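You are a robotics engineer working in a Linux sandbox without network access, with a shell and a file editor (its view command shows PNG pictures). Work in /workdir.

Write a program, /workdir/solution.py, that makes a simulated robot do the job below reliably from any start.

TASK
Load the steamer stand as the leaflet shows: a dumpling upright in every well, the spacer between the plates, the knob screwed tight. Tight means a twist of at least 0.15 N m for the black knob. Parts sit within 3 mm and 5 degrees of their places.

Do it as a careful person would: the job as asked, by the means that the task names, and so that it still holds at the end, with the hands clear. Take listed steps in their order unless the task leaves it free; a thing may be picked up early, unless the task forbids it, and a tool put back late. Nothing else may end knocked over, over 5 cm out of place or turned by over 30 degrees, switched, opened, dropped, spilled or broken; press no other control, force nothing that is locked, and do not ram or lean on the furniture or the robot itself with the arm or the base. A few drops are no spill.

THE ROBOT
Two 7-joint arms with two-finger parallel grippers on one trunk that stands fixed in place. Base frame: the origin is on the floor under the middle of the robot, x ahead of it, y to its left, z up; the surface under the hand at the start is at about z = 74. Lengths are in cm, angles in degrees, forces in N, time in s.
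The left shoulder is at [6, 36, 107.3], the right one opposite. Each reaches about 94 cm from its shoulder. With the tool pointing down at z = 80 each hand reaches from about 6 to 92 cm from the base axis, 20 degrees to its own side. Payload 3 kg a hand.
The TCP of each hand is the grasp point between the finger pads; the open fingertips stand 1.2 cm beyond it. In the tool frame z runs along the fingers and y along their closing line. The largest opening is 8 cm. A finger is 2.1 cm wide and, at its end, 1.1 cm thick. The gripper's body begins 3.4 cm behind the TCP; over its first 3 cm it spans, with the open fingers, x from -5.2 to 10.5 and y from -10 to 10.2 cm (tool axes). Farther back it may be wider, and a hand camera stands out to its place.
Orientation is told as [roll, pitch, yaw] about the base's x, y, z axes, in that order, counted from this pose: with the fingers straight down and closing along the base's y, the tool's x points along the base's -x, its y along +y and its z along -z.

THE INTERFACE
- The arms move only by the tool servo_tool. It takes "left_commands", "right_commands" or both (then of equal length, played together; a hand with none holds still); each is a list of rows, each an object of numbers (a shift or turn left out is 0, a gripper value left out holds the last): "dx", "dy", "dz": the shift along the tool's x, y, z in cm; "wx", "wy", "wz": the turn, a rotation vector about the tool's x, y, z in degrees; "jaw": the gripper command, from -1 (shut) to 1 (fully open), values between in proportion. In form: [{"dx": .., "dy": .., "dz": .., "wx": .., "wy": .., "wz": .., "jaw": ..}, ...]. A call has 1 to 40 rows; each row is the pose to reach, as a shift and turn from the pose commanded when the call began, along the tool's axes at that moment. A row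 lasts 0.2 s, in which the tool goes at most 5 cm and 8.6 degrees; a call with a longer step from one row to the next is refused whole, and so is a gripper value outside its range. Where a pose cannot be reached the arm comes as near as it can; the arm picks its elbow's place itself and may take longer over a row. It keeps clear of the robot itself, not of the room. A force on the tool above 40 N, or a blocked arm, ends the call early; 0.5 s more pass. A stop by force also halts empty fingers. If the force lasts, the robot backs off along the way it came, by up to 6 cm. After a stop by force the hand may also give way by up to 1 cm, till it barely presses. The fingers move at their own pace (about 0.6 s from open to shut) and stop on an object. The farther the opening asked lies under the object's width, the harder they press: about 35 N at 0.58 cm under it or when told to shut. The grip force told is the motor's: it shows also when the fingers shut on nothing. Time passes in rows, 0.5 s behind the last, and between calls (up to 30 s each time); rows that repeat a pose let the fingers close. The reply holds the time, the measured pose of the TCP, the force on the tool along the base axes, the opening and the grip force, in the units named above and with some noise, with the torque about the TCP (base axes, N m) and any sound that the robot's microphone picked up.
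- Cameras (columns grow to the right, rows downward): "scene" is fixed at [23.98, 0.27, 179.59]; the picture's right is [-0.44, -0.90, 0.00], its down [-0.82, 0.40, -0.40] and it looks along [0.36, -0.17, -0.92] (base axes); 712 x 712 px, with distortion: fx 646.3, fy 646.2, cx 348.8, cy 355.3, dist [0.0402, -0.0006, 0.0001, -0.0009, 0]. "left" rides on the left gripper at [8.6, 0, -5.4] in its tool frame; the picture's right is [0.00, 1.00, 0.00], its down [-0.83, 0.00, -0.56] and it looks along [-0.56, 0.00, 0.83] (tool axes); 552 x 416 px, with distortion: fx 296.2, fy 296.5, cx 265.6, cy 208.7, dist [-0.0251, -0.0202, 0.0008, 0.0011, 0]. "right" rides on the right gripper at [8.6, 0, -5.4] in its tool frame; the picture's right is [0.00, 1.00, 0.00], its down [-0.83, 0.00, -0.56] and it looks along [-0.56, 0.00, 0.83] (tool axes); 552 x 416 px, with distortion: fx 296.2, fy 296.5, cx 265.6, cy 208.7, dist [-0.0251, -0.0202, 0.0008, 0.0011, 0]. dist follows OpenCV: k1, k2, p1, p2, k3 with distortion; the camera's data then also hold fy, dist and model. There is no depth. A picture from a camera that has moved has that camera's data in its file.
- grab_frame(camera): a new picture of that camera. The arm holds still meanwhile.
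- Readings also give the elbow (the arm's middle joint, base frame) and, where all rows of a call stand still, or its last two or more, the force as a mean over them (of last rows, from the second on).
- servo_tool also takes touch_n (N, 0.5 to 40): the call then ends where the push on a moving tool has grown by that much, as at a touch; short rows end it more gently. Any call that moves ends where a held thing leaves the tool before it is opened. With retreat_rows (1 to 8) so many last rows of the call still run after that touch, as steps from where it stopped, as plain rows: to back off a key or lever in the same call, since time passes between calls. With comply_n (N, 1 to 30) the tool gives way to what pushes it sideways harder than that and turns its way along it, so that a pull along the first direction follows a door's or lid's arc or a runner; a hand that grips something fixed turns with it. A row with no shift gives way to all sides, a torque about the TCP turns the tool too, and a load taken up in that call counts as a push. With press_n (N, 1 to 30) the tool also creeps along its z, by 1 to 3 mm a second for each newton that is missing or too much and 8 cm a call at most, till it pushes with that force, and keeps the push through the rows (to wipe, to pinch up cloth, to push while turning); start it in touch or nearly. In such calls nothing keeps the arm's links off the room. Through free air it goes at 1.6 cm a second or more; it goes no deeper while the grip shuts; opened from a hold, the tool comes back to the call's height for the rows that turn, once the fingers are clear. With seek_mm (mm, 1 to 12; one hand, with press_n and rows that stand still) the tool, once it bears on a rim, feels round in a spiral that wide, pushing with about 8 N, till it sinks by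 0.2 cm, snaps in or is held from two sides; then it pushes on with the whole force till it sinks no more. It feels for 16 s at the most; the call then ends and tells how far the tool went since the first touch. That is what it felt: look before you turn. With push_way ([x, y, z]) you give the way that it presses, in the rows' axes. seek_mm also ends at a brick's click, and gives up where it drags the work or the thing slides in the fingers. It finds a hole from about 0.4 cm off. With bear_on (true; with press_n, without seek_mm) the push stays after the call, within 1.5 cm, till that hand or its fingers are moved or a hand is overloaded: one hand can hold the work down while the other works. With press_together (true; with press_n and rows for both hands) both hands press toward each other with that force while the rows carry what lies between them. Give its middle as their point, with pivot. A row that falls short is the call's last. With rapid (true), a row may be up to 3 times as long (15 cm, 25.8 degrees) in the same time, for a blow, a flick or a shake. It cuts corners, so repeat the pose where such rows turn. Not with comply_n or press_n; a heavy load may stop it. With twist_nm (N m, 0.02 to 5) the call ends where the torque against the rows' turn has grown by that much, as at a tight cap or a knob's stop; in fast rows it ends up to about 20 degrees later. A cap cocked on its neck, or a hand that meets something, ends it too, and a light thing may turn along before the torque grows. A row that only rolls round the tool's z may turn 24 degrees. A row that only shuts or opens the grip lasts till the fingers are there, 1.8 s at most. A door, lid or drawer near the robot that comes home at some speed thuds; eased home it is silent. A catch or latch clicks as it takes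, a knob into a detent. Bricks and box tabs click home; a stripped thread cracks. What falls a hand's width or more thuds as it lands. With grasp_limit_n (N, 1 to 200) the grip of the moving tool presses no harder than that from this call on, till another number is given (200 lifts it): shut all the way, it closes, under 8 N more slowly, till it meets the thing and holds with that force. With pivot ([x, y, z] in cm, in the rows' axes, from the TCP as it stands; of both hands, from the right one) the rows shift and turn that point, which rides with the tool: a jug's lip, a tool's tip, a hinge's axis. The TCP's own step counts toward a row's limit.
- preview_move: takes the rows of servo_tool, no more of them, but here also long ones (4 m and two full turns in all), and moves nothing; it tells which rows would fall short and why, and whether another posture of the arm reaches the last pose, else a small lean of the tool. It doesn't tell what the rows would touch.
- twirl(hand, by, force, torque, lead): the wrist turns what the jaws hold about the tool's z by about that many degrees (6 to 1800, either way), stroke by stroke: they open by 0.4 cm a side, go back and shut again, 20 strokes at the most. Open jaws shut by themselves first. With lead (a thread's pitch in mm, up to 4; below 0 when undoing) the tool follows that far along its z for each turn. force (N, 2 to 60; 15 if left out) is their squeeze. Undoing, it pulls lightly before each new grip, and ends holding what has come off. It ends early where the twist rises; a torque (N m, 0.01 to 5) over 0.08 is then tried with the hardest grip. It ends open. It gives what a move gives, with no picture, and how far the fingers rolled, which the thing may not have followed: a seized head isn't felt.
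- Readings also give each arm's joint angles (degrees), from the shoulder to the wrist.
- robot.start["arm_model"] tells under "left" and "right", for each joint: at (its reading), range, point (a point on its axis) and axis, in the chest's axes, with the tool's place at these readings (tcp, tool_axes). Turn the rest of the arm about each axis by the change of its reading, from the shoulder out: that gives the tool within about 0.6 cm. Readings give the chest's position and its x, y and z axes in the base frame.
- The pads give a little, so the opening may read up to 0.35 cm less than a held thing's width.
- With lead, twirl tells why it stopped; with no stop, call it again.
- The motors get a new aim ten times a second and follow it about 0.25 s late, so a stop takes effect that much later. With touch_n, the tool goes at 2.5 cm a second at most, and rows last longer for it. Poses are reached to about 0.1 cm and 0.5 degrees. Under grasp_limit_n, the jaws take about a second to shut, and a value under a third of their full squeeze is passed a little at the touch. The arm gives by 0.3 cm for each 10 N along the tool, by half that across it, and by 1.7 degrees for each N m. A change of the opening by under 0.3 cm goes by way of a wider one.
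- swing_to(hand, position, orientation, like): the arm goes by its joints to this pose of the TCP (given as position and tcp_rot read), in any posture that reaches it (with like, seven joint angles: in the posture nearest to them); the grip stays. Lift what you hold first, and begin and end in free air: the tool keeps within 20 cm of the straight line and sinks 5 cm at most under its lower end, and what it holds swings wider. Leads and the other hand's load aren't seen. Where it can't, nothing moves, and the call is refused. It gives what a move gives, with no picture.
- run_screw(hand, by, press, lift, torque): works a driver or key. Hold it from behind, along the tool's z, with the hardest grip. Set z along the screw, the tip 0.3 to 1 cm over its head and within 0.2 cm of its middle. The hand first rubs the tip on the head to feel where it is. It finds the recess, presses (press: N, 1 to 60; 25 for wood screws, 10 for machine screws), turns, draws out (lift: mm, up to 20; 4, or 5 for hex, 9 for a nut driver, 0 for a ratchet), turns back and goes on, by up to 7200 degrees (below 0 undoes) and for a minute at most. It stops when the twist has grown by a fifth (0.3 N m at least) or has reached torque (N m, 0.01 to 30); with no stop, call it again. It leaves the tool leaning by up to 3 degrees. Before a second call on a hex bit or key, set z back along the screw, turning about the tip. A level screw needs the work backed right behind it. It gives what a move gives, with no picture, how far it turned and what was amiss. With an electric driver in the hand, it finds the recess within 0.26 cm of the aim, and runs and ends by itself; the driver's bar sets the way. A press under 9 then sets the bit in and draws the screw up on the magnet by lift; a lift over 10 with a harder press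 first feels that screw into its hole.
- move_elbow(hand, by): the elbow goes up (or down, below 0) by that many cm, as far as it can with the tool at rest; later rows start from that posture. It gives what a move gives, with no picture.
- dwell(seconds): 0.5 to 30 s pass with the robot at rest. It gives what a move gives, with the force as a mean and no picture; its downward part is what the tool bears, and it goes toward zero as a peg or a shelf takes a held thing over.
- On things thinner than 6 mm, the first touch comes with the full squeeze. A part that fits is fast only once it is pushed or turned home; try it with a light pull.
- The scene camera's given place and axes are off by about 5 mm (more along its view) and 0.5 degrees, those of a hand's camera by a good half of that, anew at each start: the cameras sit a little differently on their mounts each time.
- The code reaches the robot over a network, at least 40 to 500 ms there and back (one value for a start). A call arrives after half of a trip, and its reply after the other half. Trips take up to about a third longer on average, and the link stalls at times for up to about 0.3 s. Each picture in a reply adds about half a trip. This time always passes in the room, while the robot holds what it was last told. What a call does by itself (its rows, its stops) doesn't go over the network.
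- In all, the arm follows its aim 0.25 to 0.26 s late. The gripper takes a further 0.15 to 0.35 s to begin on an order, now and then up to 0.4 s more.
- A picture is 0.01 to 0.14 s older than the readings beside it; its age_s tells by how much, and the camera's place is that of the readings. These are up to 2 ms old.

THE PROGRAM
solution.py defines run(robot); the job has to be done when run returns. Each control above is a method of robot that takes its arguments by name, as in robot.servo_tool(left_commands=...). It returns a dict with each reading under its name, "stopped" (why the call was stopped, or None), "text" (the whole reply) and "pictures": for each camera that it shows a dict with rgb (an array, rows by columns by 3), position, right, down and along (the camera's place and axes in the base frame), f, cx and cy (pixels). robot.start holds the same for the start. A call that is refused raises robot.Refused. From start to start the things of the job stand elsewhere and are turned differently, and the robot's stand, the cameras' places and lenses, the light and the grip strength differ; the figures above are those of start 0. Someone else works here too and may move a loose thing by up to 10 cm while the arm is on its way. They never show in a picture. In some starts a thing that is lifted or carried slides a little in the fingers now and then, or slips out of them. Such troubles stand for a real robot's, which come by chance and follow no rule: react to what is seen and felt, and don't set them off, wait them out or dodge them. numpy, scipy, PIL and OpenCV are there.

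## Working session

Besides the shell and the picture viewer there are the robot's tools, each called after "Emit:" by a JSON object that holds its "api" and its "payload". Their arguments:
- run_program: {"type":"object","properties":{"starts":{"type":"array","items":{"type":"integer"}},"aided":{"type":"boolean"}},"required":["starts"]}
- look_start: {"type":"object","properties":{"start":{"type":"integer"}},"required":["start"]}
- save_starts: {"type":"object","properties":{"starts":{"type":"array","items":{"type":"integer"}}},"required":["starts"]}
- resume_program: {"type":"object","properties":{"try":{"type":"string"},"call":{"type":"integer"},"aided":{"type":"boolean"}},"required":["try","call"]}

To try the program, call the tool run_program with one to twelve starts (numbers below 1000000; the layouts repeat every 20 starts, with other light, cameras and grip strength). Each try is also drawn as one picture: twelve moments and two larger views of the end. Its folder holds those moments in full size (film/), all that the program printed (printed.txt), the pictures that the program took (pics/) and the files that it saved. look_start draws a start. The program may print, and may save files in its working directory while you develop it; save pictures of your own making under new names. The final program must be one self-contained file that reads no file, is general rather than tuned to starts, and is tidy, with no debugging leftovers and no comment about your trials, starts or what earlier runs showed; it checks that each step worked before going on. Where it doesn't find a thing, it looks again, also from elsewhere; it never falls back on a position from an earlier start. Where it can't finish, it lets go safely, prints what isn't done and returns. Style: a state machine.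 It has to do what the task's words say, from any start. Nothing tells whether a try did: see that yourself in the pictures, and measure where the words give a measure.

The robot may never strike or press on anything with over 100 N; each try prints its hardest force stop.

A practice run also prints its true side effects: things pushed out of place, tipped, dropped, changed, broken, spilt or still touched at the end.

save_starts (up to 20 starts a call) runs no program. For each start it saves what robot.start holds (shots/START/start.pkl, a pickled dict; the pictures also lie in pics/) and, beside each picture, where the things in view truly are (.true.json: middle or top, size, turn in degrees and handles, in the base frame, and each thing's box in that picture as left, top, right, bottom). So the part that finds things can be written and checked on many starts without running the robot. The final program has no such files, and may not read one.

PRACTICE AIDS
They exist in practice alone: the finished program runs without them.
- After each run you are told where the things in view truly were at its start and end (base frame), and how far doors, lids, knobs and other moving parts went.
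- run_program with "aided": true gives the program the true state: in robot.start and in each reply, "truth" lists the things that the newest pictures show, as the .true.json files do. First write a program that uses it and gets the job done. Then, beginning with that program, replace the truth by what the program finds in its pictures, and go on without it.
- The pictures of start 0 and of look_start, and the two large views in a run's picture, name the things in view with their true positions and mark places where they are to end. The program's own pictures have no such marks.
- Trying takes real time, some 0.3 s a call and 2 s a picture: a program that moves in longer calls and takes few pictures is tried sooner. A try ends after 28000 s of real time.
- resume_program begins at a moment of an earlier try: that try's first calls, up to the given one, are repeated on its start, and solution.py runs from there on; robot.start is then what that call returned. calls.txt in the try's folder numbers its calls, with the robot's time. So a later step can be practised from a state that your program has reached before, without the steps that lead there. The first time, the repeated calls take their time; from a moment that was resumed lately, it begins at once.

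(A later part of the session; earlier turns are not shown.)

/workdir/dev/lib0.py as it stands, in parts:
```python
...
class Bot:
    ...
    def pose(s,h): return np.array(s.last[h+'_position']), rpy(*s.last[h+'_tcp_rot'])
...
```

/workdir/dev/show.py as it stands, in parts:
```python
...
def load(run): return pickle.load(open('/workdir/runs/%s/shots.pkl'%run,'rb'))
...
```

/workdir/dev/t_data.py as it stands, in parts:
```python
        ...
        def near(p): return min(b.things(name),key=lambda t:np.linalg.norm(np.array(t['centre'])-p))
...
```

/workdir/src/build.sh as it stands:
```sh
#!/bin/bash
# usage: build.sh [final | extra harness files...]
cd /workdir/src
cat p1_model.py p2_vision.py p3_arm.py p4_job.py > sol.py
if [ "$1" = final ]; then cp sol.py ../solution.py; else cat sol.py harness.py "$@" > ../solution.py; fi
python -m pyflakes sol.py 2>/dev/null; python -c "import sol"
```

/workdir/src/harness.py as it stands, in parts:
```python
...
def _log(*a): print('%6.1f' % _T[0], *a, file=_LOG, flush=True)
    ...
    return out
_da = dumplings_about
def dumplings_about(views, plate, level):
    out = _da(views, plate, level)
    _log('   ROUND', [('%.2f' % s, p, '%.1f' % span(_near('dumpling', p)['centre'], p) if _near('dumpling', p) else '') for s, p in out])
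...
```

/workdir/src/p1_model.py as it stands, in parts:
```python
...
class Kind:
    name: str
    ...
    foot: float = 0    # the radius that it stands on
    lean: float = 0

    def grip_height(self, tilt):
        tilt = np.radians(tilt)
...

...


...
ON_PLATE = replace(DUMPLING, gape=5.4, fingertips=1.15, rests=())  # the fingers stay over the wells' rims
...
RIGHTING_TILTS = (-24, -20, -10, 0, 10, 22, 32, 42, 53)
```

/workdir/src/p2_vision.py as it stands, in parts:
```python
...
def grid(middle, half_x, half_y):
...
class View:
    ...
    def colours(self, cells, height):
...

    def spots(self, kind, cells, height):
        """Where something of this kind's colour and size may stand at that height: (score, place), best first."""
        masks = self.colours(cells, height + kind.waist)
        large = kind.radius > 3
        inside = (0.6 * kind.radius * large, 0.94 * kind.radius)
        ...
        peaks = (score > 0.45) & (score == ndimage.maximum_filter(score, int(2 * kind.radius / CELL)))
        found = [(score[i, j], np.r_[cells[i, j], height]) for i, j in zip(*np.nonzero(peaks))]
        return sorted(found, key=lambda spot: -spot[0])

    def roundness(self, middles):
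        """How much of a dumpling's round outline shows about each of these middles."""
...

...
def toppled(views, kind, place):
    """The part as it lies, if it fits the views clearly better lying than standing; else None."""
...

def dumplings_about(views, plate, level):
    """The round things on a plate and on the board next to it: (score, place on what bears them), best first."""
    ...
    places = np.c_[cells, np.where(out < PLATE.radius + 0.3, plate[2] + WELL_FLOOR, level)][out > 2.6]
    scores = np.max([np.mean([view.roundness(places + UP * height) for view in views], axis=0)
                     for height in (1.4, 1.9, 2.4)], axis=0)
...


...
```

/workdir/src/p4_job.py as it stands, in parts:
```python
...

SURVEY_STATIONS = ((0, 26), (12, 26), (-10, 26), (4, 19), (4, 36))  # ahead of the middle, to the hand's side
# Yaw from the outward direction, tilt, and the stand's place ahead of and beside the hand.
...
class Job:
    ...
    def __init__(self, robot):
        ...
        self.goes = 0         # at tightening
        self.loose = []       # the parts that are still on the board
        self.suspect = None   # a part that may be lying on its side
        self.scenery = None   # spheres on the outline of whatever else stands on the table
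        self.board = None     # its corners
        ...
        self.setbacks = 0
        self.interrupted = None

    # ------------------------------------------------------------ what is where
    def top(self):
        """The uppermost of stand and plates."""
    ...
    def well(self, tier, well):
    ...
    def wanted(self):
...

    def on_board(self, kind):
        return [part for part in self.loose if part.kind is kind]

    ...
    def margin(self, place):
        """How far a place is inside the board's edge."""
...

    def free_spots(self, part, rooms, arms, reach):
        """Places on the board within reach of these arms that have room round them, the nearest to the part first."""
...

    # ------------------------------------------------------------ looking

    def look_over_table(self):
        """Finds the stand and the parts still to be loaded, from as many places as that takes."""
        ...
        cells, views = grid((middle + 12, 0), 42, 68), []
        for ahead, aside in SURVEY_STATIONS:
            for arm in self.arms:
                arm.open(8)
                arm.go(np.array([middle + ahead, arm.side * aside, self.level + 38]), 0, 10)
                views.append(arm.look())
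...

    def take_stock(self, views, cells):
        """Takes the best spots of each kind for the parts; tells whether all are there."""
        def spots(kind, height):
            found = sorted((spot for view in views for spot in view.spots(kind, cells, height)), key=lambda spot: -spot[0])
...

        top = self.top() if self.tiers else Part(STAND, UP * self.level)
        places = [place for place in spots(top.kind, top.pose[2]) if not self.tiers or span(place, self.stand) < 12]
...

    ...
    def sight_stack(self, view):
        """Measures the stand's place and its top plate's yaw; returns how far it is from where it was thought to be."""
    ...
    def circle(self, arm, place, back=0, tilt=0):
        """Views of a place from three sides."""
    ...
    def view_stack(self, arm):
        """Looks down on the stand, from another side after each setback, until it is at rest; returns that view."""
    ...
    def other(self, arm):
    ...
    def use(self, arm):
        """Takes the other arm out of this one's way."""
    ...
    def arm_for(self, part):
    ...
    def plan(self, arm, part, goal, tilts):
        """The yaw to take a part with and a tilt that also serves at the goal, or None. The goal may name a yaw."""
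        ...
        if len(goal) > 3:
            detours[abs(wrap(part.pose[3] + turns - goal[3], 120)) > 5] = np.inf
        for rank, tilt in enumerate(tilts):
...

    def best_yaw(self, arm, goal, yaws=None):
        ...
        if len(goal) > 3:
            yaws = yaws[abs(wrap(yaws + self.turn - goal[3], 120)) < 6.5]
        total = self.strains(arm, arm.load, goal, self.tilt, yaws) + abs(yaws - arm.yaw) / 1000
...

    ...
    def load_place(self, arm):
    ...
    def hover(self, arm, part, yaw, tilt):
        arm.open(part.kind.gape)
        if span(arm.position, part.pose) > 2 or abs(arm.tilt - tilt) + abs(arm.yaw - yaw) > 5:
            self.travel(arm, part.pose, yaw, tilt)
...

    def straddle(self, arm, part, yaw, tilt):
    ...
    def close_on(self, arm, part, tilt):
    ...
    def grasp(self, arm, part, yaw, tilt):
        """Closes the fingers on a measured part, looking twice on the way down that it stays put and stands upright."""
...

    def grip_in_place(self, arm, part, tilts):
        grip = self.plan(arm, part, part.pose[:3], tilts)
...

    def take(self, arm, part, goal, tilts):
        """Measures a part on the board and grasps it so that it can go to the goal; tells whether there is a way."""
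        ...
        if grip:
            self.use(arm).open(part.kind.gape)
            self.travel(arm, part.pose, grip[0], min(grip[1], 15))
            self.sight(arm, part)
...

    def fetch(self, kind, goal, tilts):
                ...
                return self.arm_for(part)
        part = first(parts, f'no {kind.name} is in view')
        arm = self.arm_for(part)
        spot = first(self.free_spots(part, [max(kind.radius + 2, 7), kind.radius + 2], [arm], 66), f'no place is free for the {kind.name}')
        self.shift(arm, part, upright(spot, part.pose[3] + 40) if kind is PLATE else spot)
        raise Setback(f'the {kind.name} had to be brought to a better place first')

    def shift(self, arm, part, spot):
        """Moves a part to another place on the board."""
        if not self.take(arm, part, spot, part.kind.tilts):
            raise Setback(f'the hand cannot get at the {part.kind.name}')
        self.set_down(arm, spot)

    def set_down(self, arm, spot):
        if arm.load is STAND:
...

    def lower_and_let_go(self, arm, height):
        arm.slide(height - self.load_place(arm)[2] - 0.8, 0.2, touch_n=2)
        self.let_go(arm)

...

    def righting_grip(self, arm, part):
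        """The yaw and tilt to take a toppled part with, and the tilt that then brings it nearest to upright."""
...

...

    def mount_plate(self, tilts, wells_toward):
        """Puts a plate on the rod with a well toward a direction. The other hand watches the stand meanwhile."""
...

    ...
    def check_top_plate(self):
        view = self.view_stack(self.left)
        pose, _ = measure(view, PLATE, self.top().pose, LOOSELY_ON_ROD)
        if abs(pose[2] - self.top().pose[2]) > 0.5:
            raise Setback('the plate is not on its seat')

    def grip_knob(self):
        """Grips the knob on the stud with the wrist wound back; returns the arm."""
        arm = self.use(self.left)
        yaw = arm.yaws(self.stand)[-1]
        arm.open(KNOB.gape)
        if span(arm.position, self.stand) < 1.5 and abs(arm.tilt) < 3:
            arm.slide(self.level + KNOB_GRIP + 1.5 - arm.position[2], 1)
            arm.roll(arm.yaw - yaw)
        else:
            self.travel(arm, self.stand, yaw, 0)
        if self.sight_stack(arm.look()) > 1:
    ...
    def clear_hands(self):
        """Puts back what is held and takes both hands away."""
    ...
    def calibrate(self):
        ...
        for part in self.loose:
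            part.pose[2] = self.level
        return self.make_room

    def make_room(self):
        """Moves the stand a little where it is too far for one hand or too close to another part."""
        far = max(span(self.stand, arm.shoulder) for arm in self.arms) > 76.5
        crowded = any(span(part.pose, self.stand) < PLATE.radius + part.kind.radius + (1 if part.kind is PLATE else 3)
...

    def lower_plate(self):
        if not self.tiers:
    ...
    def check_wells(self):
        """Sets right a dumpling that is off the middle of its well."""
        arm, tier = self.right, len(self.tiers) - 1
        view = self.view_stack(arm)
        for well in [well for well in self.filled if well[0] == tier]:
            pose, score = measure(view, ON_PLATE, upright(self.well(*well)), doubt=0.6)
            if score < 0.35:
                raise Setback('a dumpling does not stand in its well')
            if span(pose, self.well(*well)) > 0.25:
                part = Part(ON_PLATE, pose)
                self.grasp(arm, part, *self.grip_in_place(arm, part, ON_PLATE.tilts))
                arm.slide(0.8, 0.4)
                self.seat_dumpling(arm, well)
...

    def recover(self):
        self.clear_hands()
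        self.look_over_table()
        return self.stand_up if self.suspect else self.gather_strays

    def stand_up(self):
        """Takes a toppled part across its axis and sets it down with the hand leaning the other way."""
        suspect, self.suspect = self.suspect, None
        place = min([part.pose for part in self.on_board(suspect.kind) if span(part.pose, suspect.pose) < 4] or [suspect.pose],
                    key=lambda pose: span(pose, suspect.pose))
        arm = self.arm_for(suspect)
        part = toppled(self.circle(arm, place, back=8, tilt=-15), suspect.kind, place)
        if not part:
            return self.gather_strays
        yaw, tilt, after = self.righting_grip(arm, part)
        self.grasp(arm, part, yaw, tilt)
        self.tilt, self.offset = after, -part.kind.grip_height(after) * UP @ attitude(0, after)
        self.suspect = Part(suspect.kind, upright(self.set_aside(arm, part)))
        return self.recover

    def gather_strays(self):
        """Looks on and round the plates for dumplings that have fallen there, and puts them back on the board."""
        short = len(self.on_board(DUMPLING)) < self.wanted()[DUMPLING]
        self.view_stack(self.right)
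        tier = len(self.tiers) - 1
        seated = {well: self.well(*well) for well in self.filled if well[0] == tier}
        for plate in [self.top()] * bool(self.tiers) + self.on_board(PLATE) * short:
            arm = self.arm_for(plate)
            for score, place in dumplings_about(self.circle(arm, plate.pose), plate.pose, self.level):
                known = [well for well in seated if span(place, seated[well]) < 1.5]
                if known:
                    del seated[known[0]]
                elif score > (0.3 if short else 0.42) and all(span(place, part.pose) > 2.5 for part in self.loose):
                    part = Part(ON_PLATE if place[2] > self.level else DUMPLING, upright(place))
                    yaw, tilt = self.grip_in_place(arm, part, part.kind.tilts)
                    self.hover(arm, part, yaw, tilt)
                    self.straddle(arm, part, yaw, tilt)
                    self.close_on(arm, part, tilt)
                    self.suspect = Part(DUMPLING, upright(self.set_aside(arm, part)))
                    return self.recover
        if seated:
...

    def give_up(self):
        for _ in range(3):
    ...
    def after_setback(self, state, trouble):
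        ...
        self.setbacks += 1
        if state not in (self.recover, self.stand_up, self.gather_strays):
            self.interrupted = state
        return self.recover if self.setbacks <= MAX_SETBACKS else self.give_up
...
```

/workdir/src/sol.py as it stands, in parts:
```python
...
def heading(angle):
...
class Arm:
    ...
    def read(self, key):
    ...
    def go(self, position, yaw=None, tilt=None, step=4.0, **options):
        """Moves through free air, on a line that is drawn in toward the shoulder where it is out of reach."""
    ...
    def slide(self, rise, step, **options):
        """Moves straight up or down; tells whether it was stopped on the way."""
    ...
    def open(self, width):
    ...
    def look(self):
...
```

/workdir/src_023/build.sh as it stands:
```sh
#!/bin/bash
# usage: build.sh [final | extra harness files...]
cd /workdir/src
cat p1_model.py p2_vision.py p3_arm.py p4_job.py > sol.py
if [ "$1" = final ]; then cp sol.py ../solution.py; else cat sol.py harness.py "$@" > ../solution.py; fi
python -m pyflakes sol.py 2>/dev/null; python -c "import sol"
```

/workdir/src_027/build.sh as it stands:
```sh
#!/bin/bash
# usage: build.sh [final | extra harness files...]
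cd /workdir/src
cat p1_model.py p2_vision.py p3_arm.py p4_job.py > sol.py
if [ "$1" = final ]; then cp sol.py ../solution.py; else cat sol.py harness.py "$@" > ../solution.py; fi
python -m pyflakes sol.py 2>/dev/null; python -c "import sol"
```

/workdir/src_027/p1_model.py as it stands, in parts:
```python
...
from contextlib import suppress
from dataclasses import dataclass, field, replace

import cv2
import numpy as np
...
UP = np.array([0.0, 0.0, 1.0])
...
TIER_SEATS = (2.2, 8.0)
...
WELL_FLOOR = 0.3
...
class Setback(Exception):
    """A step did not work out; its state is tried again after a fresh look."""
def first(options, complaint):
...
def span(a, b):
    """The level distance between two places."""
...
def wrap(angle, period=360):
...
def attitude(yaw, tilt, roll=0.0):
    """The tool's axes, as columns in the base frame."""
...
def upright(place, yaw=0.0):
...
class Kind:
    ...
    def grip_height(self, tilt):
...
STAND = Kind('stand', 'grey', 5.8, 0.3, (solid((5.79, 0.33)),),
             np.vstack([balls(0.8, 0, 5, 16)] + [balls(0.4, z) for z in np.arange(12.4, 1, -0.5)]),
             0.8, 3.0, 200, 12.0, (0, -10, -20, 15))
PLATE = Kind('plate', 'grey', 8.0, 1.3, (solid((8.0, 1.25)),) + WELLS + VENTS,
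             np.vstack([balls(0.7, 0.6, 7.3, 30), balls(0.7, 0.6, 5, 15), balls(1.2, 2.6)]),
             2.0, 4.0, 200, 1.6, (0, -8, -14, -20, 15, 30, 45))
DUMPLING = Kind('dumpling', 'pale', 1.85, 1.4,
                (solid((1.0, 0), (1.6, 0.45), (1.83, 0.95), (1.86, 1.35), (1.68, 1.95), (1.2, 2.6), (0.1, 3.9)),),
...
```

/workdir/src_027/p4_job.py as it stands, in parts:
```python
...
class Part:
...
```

```bash
cd /workdir; cp -r src src_029; cd src; python - <<'EOF'
import re
def sub(path, old, new, n=1):
    s=open(path).read()
    assert s.count(old)>=1, (path, old)
    assert s.count(old)==n, (path, old, s.count(old))
    open(path,'w').write(s.replace(old,new))
def cut(path, start, end, new):
    s=open(path).read()
    i=s.index(start); j=s.index(end,i)
    open(path,'w').write(s[:i]+new+s[j:])

# model
sub('p1_model.py','from dataclasses import dataclass, field, replace\n','from dataclasses import dataclass, field, replace\nfrom itertools import islice, permutations\n')
sub('p1_model.py',"    lean: float = 0\n","    lean: float = 0\n    period: float = 180  # of the yaws that are alike to the hand\n")
sub('p1_model.py',"2.0, 4.0, 200, 1.6, (0, -8, -14, -20, 15, 30, 45))","2.0, 4.0, 200, 1.6, (0, -8, -14, -20, 15, 30, 45), period=120)")

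# vision
cut('p2_vision.py','    def spots(self, kind, cells, height):','        large = kind.radius > 3','''    def spots(self, kind, cells, height, covers=()):
        """Where something of this kind's colour and size may stand at that height: (score, place), best first.

        What lies behind the covers, level discs given as (middle, radius), counts as unseen.
        """
        masks = self.colours(cells, height + kind.waist)
        for middle, radius in covers:
            share = (self.place[2] - middle[2]) / (self.place[2] - height - kind.waist)
            clear = np.linalg.norm(share * (cells - self.place[:2]) + (self.place - middle)[:2], axis=2) > radius
            masks = {name: mask & clear for name, mask in masks.items()}
''')
cut('p2_vision.py','        found = [(score[i, j], np.r_[cells[i, j], height])','    def roundness','''        scores, places = score[peaks], np.c_[cells[peaks], np.full(peaks.sum(), height)]
        if kind is DUMPLING and len(places):  # glare on the board is as pale, but has no outline
            scores = scores * (self.roundness(places + UP * kind.waist) > 0.08)
        return [(scores[k], places[k]) for k in np.argsort(-scores) if scores[k]]

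''')
cut('p2_vision.py','def dumplings_about','    scores = np.max','''def dumplings_on(views, plate):
    """The round things on a plate: (score, place at the depth of its wells), best first."""
    cells = grid(plate, 9, 9).reshape(-1, 2)
    out = np.linalg.norm(cells - plate[:2], axis=1)
    places = np.c_[cells, np.full(len(cells), plate[2] + WELL_FLOOR)][(out > 2.6) & (out < PLATE.radius)]
''')
sub('harness.py','''_da = dumplings_about
def dumplings_about(views, plate, level):
    out = _da(views, plate, level)''','''_da = dumplings_on
def dumplings_on(views, plate):
    out = _da(views, plate)''')

# job
P='p4_job.py'
sub(P,"SURVEY_STATIONS = ((0, 26), (12, 26), (-10, 26), (4, 19), (4, 36))  # ahead of the middle, to the hand's side",
"# Ahead of the table's middle, to the hand's own side, and the yaw toward that side.\nSURVEY_STATIONS = ((0, 26, 0), (12, 26, 0), (-10, 26, 0), (4, 19, 0), (4, 36, 0), (8, 22, -150))")
sub(P,"for ahead, aside in SURVEY_STATIONS:","for ahead, aside, yaw in SURVEY_STATIONS:")
sub(P,"self.level + 38]), 0, 10)","self.level + 38]), arm.side * yaw, 10)")
sub(P,"        self.interrupted = None\n","        self.pending = None   # the state to go on with once all is in order\n")
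cut(P,'    def free_spots','    # ------------------------------------------------------------ looking','''    def board_spots(self, near):
        """Places well inside the board's edge, the nearest first."""
        cells = grid(near, 30, 40)[::3, ::3].reshape(-1, 2)
        cells = cells[np.argsort(np.linalg.norm(cells - near[:2], axis=1))]
        return (np.r_[cell, self.level] for cell in cells if self.margin(cell) > 6.5)

    def free_spots(self, part, room, arm, reach):
        """Places within an arm's reach where a part would have this room round it, the nearest first."""
        others = [other for other in self.loose + [self.top()] if other is not part]
        return (spot for spot in self.board_spots(part.pose) if span(spot, arm.shoulder) < reach
                and all(span(spot, other.pose) > other.kind.radius + room for other in others))

    def suits_stand(self, place, spare=0.0):
        """Whether both hands reach the stand at this place and have room between it and the loose parts."""
        gaps = [span(place, part.pose) - PLATE.radius - part.kind.radius - (1 if part.kind is PLATE else 3)
                for part in self.loose]
        return min(gaps + [76.5 - span(place, arm.shoulder) for arm in self.arms]) > spare

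''')
cut(P,'        def spots(kind, height):','        top = self.top() if self.tiers','''        def spots(kind, height, covers=()):
            found = [spot for view in views for spot in view.spots(kind, cells, height, covers)]
            return [place for score, place in sorted(found, key=lambda spot: -spot[0])
                    if score > 0.6 and self.margin(place) > -1]

''')
sub(P,'''        self.loose = []
        for kind, count in self.wanted().items():
            for place in spots(kind, self.level) if count else ():''','''        stack = [(self.stand + UP * (seat + height), radius) for seat in TIER_SEATS[:len(self.tiers)]
                 for height, radius in ((PLATE.waist, PLATE.radius + 0.2), (3, 6.3))]
        self.loose = []
        for kind, count in self.wanted().items():
            for place in spots(kind, self.level, stack) if count else ():''')
sub(P,"detours[abs(wrap(part.pose[3] + turns - goal[3], 120)) > 5]","detours[abs(wrap(part.pose[3] + turns - goal[3], part.kind.period)) > 5]")
sub(P,"yaws[abs(wrap(yaws + self.turn - goal[3], 120)) < 6.5]","yaws[abs(wrap(yaws + self.turn - goal[3], arm.load.period)) < 6.5]")
cut(P,'    def grip_in_place','    def take(self','''    def grip_in_place(self, parts, arms):
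        """The first of these parts that one of these arms can take where it is: arm, part, yaw and tilt."""
        grips = ((arm, part, self.plan(arm, part, part.pose[:3], part.kind.tilts)) for part in parts for arm in arms)
        return first(((arm, part, *grip) for arm, part, grip in grips if grip),
                     f'no hand can get at the {parts[0].kind.name}')

''')
cut(P,'        part = first(parts, f','    def set_down','''        part = first(parts, f'no {kind.name} is in view')
        arm = self.arm_for(part)
        spots = (spot for room in (max(kind.radius + 2, 7), kind.radius + 2)
                 for spot in self.free_spots(part, room, arm, 66))
        spot = first(spots, f'no place is free for the {kind.name}')
        goal = upright(spot, part.pose[3] + 40) if kind is PLATE else spot
        if not self.take(arm, part, goal, kind.tilts):
            raise Setback(f'the hand cannot get at the {kind.name}')
        self.set_down(arm, goal)
        raise Setback(f'the {kind.name} had to be brought to a better place first')

''')
sub(P,'''        arm.slide(height - self.load_place(arm)[2] - 0.8, 0.2, touch_n=2)
''','''        for _ in range(2):
            arm.slide(height - self.load_place(arm)[2] - 0.8, 0.2, touch_n=2)
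            if self.load_place(arm)[2] < height + 0.5:
                break
''')
cut(P,'    def righting_grip','    def mount_plate','''    def rockings(self, arm, part):
        """Ways to turn a toppled part up far enough not to fall back: cost, arm, yaw, tilts before and after."""
        lean, yaws = np.radians(part.kind.lean), arm.yaws(part.pose)
        strains = np.array([self.strains(arm, part.kind, part.pose, tilt, yaws) for tilt in RIGHTING_TILTS])
        for (i, before), (j, after) in permutations(enumerate(RIGHTING_TILTS), 2):
            turn, askew = np.radians(after - before), np.radians(part.pose[3] - yaws)
            leans = np.degrees(np.arccos(np.cos(lean) * np.cos(turn) - np.sin(lean) * np.sin(turn) * np.cos(askew)))
            for yaw, cost, left in zip(yaws, strains[min(i, j):max(i, j) + 1].max(axis=0), leans):
                if np.isfinite(cost) and left < max(part.kind.lean - 70, 22):
                    yield cost + left / 15, arm, yaw, before, after

    def set_aside(self, arm, part):
        """Puts the carried part down nearby, so that the hand has room to rock it lengthwise."""
        options = []
        for spot in islice(self.free_spots(part, 5.5, arm, 72), 0, None, 13):
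            yaws = arm.yaws(spot)
            costs = np.max([self.strains(arm, part.kind, spot, tilt, yaws) for tilt in RIGHTING_TILTS[::4]], axis=0)
            costs = ndimage.maximum_filter1d(np.minimum(costs, 4), 3)
            options.append((costs.min() + span(spot, part.pose) / 20, upright(spot, yaws[costs.argmin()])))
        _, goal = first(sorted(options, key=lambda option: option[0]), f'no place is free for the {part.kind.name}')
        self.origin = goal[:3]
        self.set_down(arm, goal)

''')
sub(P,'''            part.pose[2] = self.level
        return self.make_room
''','''            part.pose[2] = self.level
        self.pending = self.lower_plate
        return self.make_room
''')
cut(P,'        far = max(span(self.stand','    def lower_plate','''        self.view_stack(self.left)
        spot = next((spot for spot in self.board_spots(self.stand) if self.suits_stand(spot, 0.7)), None)
        if spot is None or self.suits_stand(self.stand):
            return self.stand_up if self.suspect else self.gather_strays
        arms = sorted(self.arms, key=lambda arm: span(arm.shoulder, self.stand))
        arm, part, yaw, tilt = self.grip_in_place([Part(STAND, upright(self.stand))], arms)
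        self.hover(arm, part, yaw, tilt)
        if self.sight_stack(arm.look()) > 0.5:
            raise Setback('the stand has moved')
        self.straddle(arm, part, yaw, tilt)
        self.close_on(arm, part, tilt)
        self.set_down(arm, spot)
        return self.make_room

''')
sub(P,'''        arm.open(part.kind.gape)
        if span(arm.position, part.pose) > 2 or''','''        self.use(arm).open(part.kind.gape)
        if span(arm.position, part.pose) > 2 or''')
sub(P,'''                part = Part(ON_PLATE, pose)
                self.grasp(arm, part, *self.grip_in_place(arm, part, ON_PLATE.tilts))
''','''                arm, *grip = self.grip_in_place([Part(ON_PLATE, pose)], (self.right, self.left))
                self.grasp(arm, *grip)
''')
sub(P,'''        arm, tier = self.right, len(self.tiers) - 1
        view = self.view_stack(arm)
''','''        view, tier = self.view_stack(self.right), len(self.tiers) - 1
''')
sub(P,'''        arm = self.use(self.left)
        self.grasp(arm, self.top(), *self.grip_in_place(arm, self.top(), (0, -8)))
''','''        arm, *grip = self.grip_in_place([self.top()], self.arms)
        self.grasp(arm, *grip)
''')
cut(P,'    def recover(self):','    def give_up','''    def recover(self):
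        self.clear_hands()
        self.look_over_table()
        return self.pending if self.pending in (self.begin, self.calibrate) else self.make_room

    def stand_up(self):
        """Takes a toppled part across its axis and rocks it up; without room for that, it first moves the part."""
        kind, guess, self.suspect = self.suspect.kind, self.suspect.pose, None
        places = [part.pose for part in self.on_board(kind) if span(part.pose, guess) < 4]
        place = min(places or [guess], key=lambda pose: span(pose, guess))
        arm = self.arm_for(Part(kind, place))
        part = toppled(self.circle(arm, place, back=8, tilt=-15), kind, place)
        if not part:
            return self.gather_strays
        self.loose = [other for other in self.loose if other.pose is not place]
        ways = [way for arm in self.arms for way in self.rockings(arm, part)]
        if ways:
            _, arm, yaw, before, after = min(ways, key=lambda way: way[0])
            self.grasp(arm, part, yaw, before)
            arm.slide(2, 0.5)
            self.tilt, self.offset = after, -part.kind.grip_height(after) * UP @ attitude(0, after)
            arm.go(arm.position, yaw, after)
            self.lower_and_let_go(arm, self.level)
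        else:
            arm, *grip = self.grip_in_place([part], (arm, self.other(arm)))
            self.grasp(arm, *grip)
            self.set_aside(arm, part)
        self.suspect = Part(kind, upright(self.origin))
        return self.recover

    def gather_strays(self):
        """Looks on the plates for dumplings that have fallen there, and puts them back on the board."""
        short = len(self.on_board(DUMPLING)) < self.wanted()[DUMPLING]
        seated = {well: self.well(*well) for well in self.filled if well[0] == len(self.tiers) - 1}
        unseen = set(seated)
        for plate in [self.top()] * bool(self.tiers) + self.on_board(PLATE) * short:
            arm, strays = self.arm_for(plate), []
            for score, place in dumplings_on(self.circle(arm, plate.pose), plate.pose):
                known = {well for well in unseen if span(place, seated[well]) < 1.5}
                unseen -= known
                if not known and score > (0.3 if short else 0.36):
                    strays.append(Part(ON_PLATE, upright(place)))
            if strays:
                self.loose += strays
                # A stray that is wedged in gets free once its neighbour is taken off.
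                neighbours = [Part(ON_PLATE, upright(place)) for place in seated.values()
                              if span(place, strays[0].pose) < 6]
                arm, part, yaw, tilt = self.grip_in_place(strays + neighbours, (arm, self.other(arm)))
                self.hover(arm, part, yaw, tilt)
                self.straddle(arm, part, yaw, tilt)
                self.close_on(arm, part, tilt)
                self.empty_wells({well for well in seated if span(seated[well], part.pose) < 1.5})
                self.set_aside(arm, part)
                self.suspect = Part(DUMPLING, upright(self.origin))
                return self.recover
        self.empty_wells(unseen)
        return self.recover if unseen else self.pending

''')
sub(P,'''    def on_board(self, kind):''','''    def empty_wells(self, wells):
        if wells:
            self.filled -= wells
            self.pending = self.dumplings

    def on_board(self, kind):''')
sub(P,'''        if state not in (self.recover, self.stand_up, self.gather_strays):
            self.interrupted = state''','''        if state not in (self.recover, self.make_room, self.stand_up, self.gather_strays):
            self.pending = state''')
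EOF
./build.sh; grep -n "interrupted\|self.shift\|free_spots" p4_job.py
```

```text
84:    def free_spots(self, part, room, arm, reach):
370:                 for spot in self.free_spots(part, room, arm, 66))
451:        for spot in islice(self.free_spots(part, 5.5, arm, 72), 0, None, 13):
```

```bash
cd /workdir; grep -h "MEAS check_wells" runs/02[3579]*/log.txt | sed -e 's/.*score \([0-9.]*\) from guess \([0-9.]*\).*tilt \([0-9]*\)/\1 \2 \3/' | sort -n | awk '{a[NR]=$0} END{print NR; for(i=1;i<=14;i++) print a[i]; print a[int(NR/2)]}'; grep -h "MEAS check_wells" runs/02[3579]*/log.txt | sed -e 's/.*score \([0-9.]*\) from guess \([0-9.]*\).*tilt \([0-9]*\)/\3 \1 \2/' | sort -n | tail -5
```

```text
154
0.62 0.07 0
0.65 0.15 1
0.65 0.18 2
0.68 0.13 0
0.68 0.32 2
0.69 0.02 0
0.69 0.04 0
0.69 0.18 0
0.69 0.20 0
0.71 0.02 0
0.71 0.10 0
0.71 0.12 0
0.71 0.21 2
0.72 0.14 0
0.86 0.07 0
2 0.97 0.13
2 0.97 0.13
2 1.00 0.03
2 1.00 0.06
2 1.00 0.25
```

```bash
cd /workdir/src; python - <<'EOF'
def sub(path, old, new, n=1):
    s=open(path).read()
    assert s.count(old)==n, (path, old, s.count(old))
    open(path,'w').write(s.replace(old,new))
P='p4_job.py'
sub(P,'''            if score < 0.35:
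                raise Setback('a dumpling does not stand in its well')''','''            if score < 0.45:
                self.empty_wells({well})
                raise Setback('a dumpling does not stand in its well')''')
sub(P,"if spot is None or self.suits_stand(self.stand):","if spot is None or self.knob_on or self.suits_stand(self.stand):")
EOF
cat > x_near.py <<'EOF'

# experiment: a dumpling right next to the two-tier stack
def _hook(job):
    normal=job.dumplings; flag=[0]; ob=job.on_board
    def dumplings():
        if flag[0]==0:
            flag[0]=1
            k=int(abs(job.stand[0]*100))%4
            for angle in ([0],[180],[20],[-30,170])[k]:
                spot=job.stand+9.9*heading(angle)
                _log('NEAR',angle,spot)
                part=sorted([p for p in ob(DUMPLING) if span(p.pose,job.stand)>11],key=lambda p:span(p.pose,job.stand))[0]
                arm=job.arm_for(part)
                if job.take(arm,part,spot,DUMPLING.tilts):
                    job.set_down(arm,spot); job.loose.append(Part(DUMPLING,upright(spot)))
            job.on_board=lambda kind:[p for p in ob(kind) if kind is not DUMPLING or span(p.pose,job.stand)>11]
        if flag[0]==1 and len(job.tiers)==2:
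            flag[0]=2; job.on_board=ob
            raise Setback('forced')
        return normal()
    job.dumplings=dumplings
EOF
./build.sh x_near.py
```

```text
(no output)
```

Emit:
{"api": "run_program", "payload": {"starts": [20,23,27,30,24], "aided": true}}

```text
start 20: the program ran to its end; ended at 1032 s after 515 calls; force stops 0; side effects: none; picture: runs/030_start20/film.png
truly, at the start (base frame, cm): steamer stand middle [55.6, -8.6, 81.4], turned -89.0 degrees; steamer plate middle [68.8, 8.6, 76.8], turned -89.0 degrees; rice dumpling middle [48.2, -25.3, 76.9], turned -134.0 degrees; rice dumpling middle [49.9, -34.2, 76.9], turned -52.0 degrees; rice dumpling middle [50.3, -45.1, 76.9], turned 175.0 degrees; steamer plate middle [52.2, 18.4, 76.8], turned -89.0 degrees; rice dumpling middle [59.8, -24.5, 76.9], turned -89.0 degrees; rice dumpling middle [61.8, -35.9, 76.9], turned -5.0 degrees; rice dumpling middle [60.0, -43.5, 76.9], turned -15.0 degrees; brass spacer middle [71.8, -24.4, 76.1], turned -89.0 degrees; black knob middle [71.1, 26.6, 76.4], turned -89.0 degrees; brown board middle [60.5, -8.5, 74.5], turned -89.0 degrees
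truly, at the end (base frame, cm): steamer stand middle [51.5, -7.9, 81.4], turned -88.0 degrees; steamer plate middle [51.5, -7.9, 84.8], turned -179.0 degrees; rice dumpling middle [47.6, -10.1, 79.5], turned 1.0 degrees; rice dumpling middle [55.5, -10.3, 79.5], turned -57.0 degrees; rice dumpling middle [55.3, -5.7, 85.3], turned -120.0 degrees; steamer plate middle [51.5, -7.9, 79.0], turned 0.0 degrees; rice dumpling middle [47.6, -5.7, 85.3], turned -142.0 degrees; rice dumpling middle [51.5, -12.7, 85.3], turned 103.0 degrees; black knob middle [51.5, -7.9, 88.0], turned 174.0 degrees; orange t-shirt middle [53.8, 51.2, 77.8]; blue plastic basin middle [64.5, 50.7, 76.5], turned -90.0 degrees
dumplings: the dumpling slipped out of the fingers
dumplings: forced
dumplings: the dumpling slipped out of the fingers
The steamer stand is loaded and its knob is tight.

start 23: the program ran to its end; ended at 879 s after 421 calls; force stops 0; side effects: none; picture: runs/030_start23/film.png
truly, at the start (base frame, cm): steamer stand middle [56.0, -3.0, 81.4], turned -90.0 degrees; steamer plate middle [69.5, 14.0, 76.8], turned -90.0 degrees; rice dumpling middle [50.0, -19.0, 76.9], turned -90.0 degrees; rice dumpling middle [50.0, -28.5, 76.9], turned -53.0 degrees; rice dumpling middle [50.0, -38.0, 76.9], turned -16.0 degrees; steamer plate middle [53.0, 24.0, 76.8], turned -90.0 degrees; rice dumpling middle [60.0, -19.0, 76.9], turned -90.0 degrees; rice dumpling middle [60.0, -28.5, 76.9], turned -53.0 degrees; rice dumpling middle [60.0, -38.0, 76.9], turned -16.0 degrees; brass spacer middle [72.0, -19.0, 76.1], turned -90.0 degrees; black knob middle [72.0, 32.0, 76.4], turned -90.0 degrees; brown board middle [61.0, -3.0, 74.5], turned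 -90.0 degrees
truly, at the end (base frame, cm): steamer stand middle [61.2, -3.4, 81.4], turned -94.0 degrees; steamer plate middle [61.2, -3.4, 84.8], turned -60.0 degrees; rice dumpling middle [65.2, -5.8, 79.5], turned -69.0 degrees; rice dumpling middle [65.4, -1.2, 85.3], turned -20.0 degrees; steamer plate middle [61.2, -3.5, 79.0], turned 0.0 degrees; rice dumpling middle [57.2, -1.1, 85.3], turned -134.0 degrees; rice dumpling middle [57.1, -5.9, 79.5], turned 129.0 degrees; rice dumpling middle [61.3, -8.0, 85.3], turned -10.0 degrees; black knob middle [61.2, -3.4, 88.0], turned -120.0 degrees; orange t-shirt middle [53.8, 56.2, 77.8]; blue plastic basin middle [64.5, 55.7, 76.5], turned -90.0 degrees; checked towel middle [74.3, 56.5, 76.9]
dumplings: forced
dumplings: the dumpling slipped out of the fingers
The steamer stand is loaded and its knob is tight.

start 27: the program ran to its end; ended at 784 s after 397 calls; force stops 0; side effects: none; picture: runs/030_start27/film.png
truly, at the start (base frame, cm): steamer stand middle [62.9, 5.0, 81.4], turned -118.0 degrees; steamer plate middle [74.5, 24.0, 76.8], turned -90.0 degrees; rice dumpling middle [55.0, -9.0, 76.9], turned -90.0 degrees; rice dumpling middle [55.0, -18.5, 76.9], turned -53.0 degrees; rice dumpling middle [55.3, -26.5, 76.9], turned 151.0 degrees; steamer plate middle [58.0, 34.0, 76.8], turned -90.0 degrees; rice dumpling middle [65.0, -9.0, 76.9], turned -90.0 degrees; rice dumpling middle [65.0, -18.5, 76.9], turned -53.0 degrees; rice dumpling middle [66.1, -27.1, 76.9], turned 82.0 degrees; brass spacer middle [77.0, -9.0, 76.1], turned -90.0 degrees; black knob middle [77.0, 42.0, 76.4], turned -90.0 degrees; brown board middle [66.0, 7.0, 74.5], turned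 -90.0 degrees
truly, at the end (base frame, cm): steamer stand middle [70.8, 3.8, 81.4], turned -125.0 degrees; steamer plate middle [70.8, 3.8, 84.8], turned 177.0 degrees; rice dumpling middle [66.5, 1.7, 79.5], turned 58.0 degrees; rice dumpling middle [66.9, 6.5, 85.3], turned -83.0 degrees; rice dumpling middle [75.0, 6.0, 85.3], turned 47.0 degrees; steamer plate middle [70.8, 3.9, 79.0], turned -3.0 degrees; rice dumpling middle [70.5, -0.7, 85.3], turned 127.0 degrees; black knob middle [70.8, 3.8, 88.0], turned -147.0 degrees; orange t-shirt middle [58.9, 66.2, 77.8]; blue plastic basin middle [69.5, 65.7, 76.5], turned -90.0 degrees; checked towel middle [79.3, 66.5, 76.9]
calibrate: the stand has moved
dumplings: forced
The steamer stand is loaded and its knob is tight.

start 30: the program ran to its end; ended at 905 s after 381 calls; force stops 0; side effects: none; picture: runs/030_start30/film.png
truly, at the start (base frame, cm): steamer stand middle [51.0, 2.0, 81.4], turned -90.0 degrees; steamer plate middle [64.5, 19.0, 76.8], turned -90.0 degrees; rice dumpling middle [45.0, -14.0, 76.9], turned -90.0 degrees; rice dumpling middle [45.0, -23.5, 76.9], turned -53.0 degrees; rice dumpling middle [46.6, -33.1, 76.9], turned -119.0 degrees; steamer plate middle [48.0, 29.0, 76.8], turned -90.0 degrees; rice dumpling middle [56.5, -15.7, 76.9], turned 70.0 degrees; rice dumpling middle [55.0, -23.5, 76.9], turned -53.0 degrees; rice dumpling middle [55.0, -33.0, 76.9], turned -16.0 degrees; brass spacer middle [68.4, -14.4, 76.1], turned 86.0 degrees; black knob middle [67.0, 37.0, 76.4], turned -90.0 degrees; brown board middle [56.0, 2.0, 74.5], turned -90.0 degrees
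truly, at the end (base frame, cm): steamer stand middle [47.7, 3.4, 81.4], turned -95.0 degrees; steamer plate middle [47.8, 3.5, 84.8], turned -56.0 degrees; rice dumpling middle [43.8, 5.4, 85.3], turned -128.0 degrees; rice dumpling middle [52.0, 1.5, 79.5], turned -69.0 degrees; rice dumpling middle [48.1, -1.1, 85.3], turned -101.0 degrees; steamer plate middle [47.7, 3.4, 79.0], turned 125.0 degrees; rice dumpling middle [47.3, 8.1, 79.5], turned 118.0 degrees; rice dumpling middle [43.9, 0.7, 79.5], turned 139.0 degrees; rice dumpling middle [51.6, 6.2, 85.3], turned -23.0 degrees; brass spacer middle [47.7, 3.4, 81.9], turned 112.0 degrees; black knob middle [47.7, 3.4, 88.0], turned -120.0 degrees; orange t-shirt middle [48.8, 61.2, 77.8]; blue plastic basin middle [59.5, 60.7, 76.5], turned -90.0 degrees; checked towel middle [69.3, 61.5, 76.9]
dumplings: forced
The steamer stand is loaded and its knob is tight.

start 24: the program ran to its end; ended at 1198 s after 588 calls; force stops 0; side effects: none; picture: runs/030_start24/film.png
truly, at the start (base frame, cm): steamer stand middle [71.7, 1.9, 81.4], turned -90.0 degrees; steamer plate middle [85.1, 18.9, 76.8], turned -90.0 degrees; rice dumpling middle [65.7, -14.1, 76.9], turned -90.0 degrees; rice dumpling middle [65.4, -25.5, 76.9], turned 130.0 degrees; rice dumpling middle [65.8, -33.1, 76.9], turned -16.0 degrees; steamer plate middle [68.6, 28.9, 76.8], turned -90.0 degrees; rice dumpling middle [75.7, -14.1, 76.9], turned -90.0 degrees; rice dumpling middle [75.8, -23.6, 76.9], turned -53.0 degrees; rice dumpling middle [75.8, -33.1, 76.9], turned -16.0 degrees; brass spacer middle [87.7, -14.1, 76.1], turned -90.0 degrees; black knob middle [86.3, 34.1, 76.4], turned -111.0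 degrees; brown board middle [76.7, 1.9, 74.5], turned -90.0 degrees
truly, at the end (base frame, cm): steamer stand middle [66.5, -7.5, 81.4], turned -100.0 degrees; steamer plate middle [66.5, -7.4, 84.8], turned 172.0 degrees; rice dumpling middle [62.8, -4.6, 85.3], turned 109.0 degrees; rice dumpling middle [70.1, -10.5, 79.5], turned 72.0 degrees; rice dumpling middle [66.0, -11.9, 85.3], turned 3.0 degrees; steamer plate middle [66.5, -7.5, 79.0], turned -9.0 degrees; rice dumpling middle [67.3, -3.0, 79.5], turned 75.0 degrees; rice dumpling middle [62.2, -9.2, 79.5], turned 93.0 degrees; rice dumpling middle [70.8, -5.6, 85.3], turned -22.0 degrees; black knob middle [66.5, -7.5, 88.0], turned -39.0 degrees; orange t-shirt middle [68.8, 61.2, 77.8]; blue plastic basin middle [79.5, 60.7, 76.5], turned -90.0 degrees
calibrate: the stand has moved
lower_plate: the plate had to be brought to a better place first
check_wells: the right hand did not get through: stopped in row 6 (right hand): the force on the tool changed by as much as was asked; the commanded pose now lies on the row's line, as far along as the tool got
make_room: the stand slipped out of the fingers
dumplings: forced
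knob: the knob had to be brought to a better place first
The steamer stand is loaded and its knob is tight.
```

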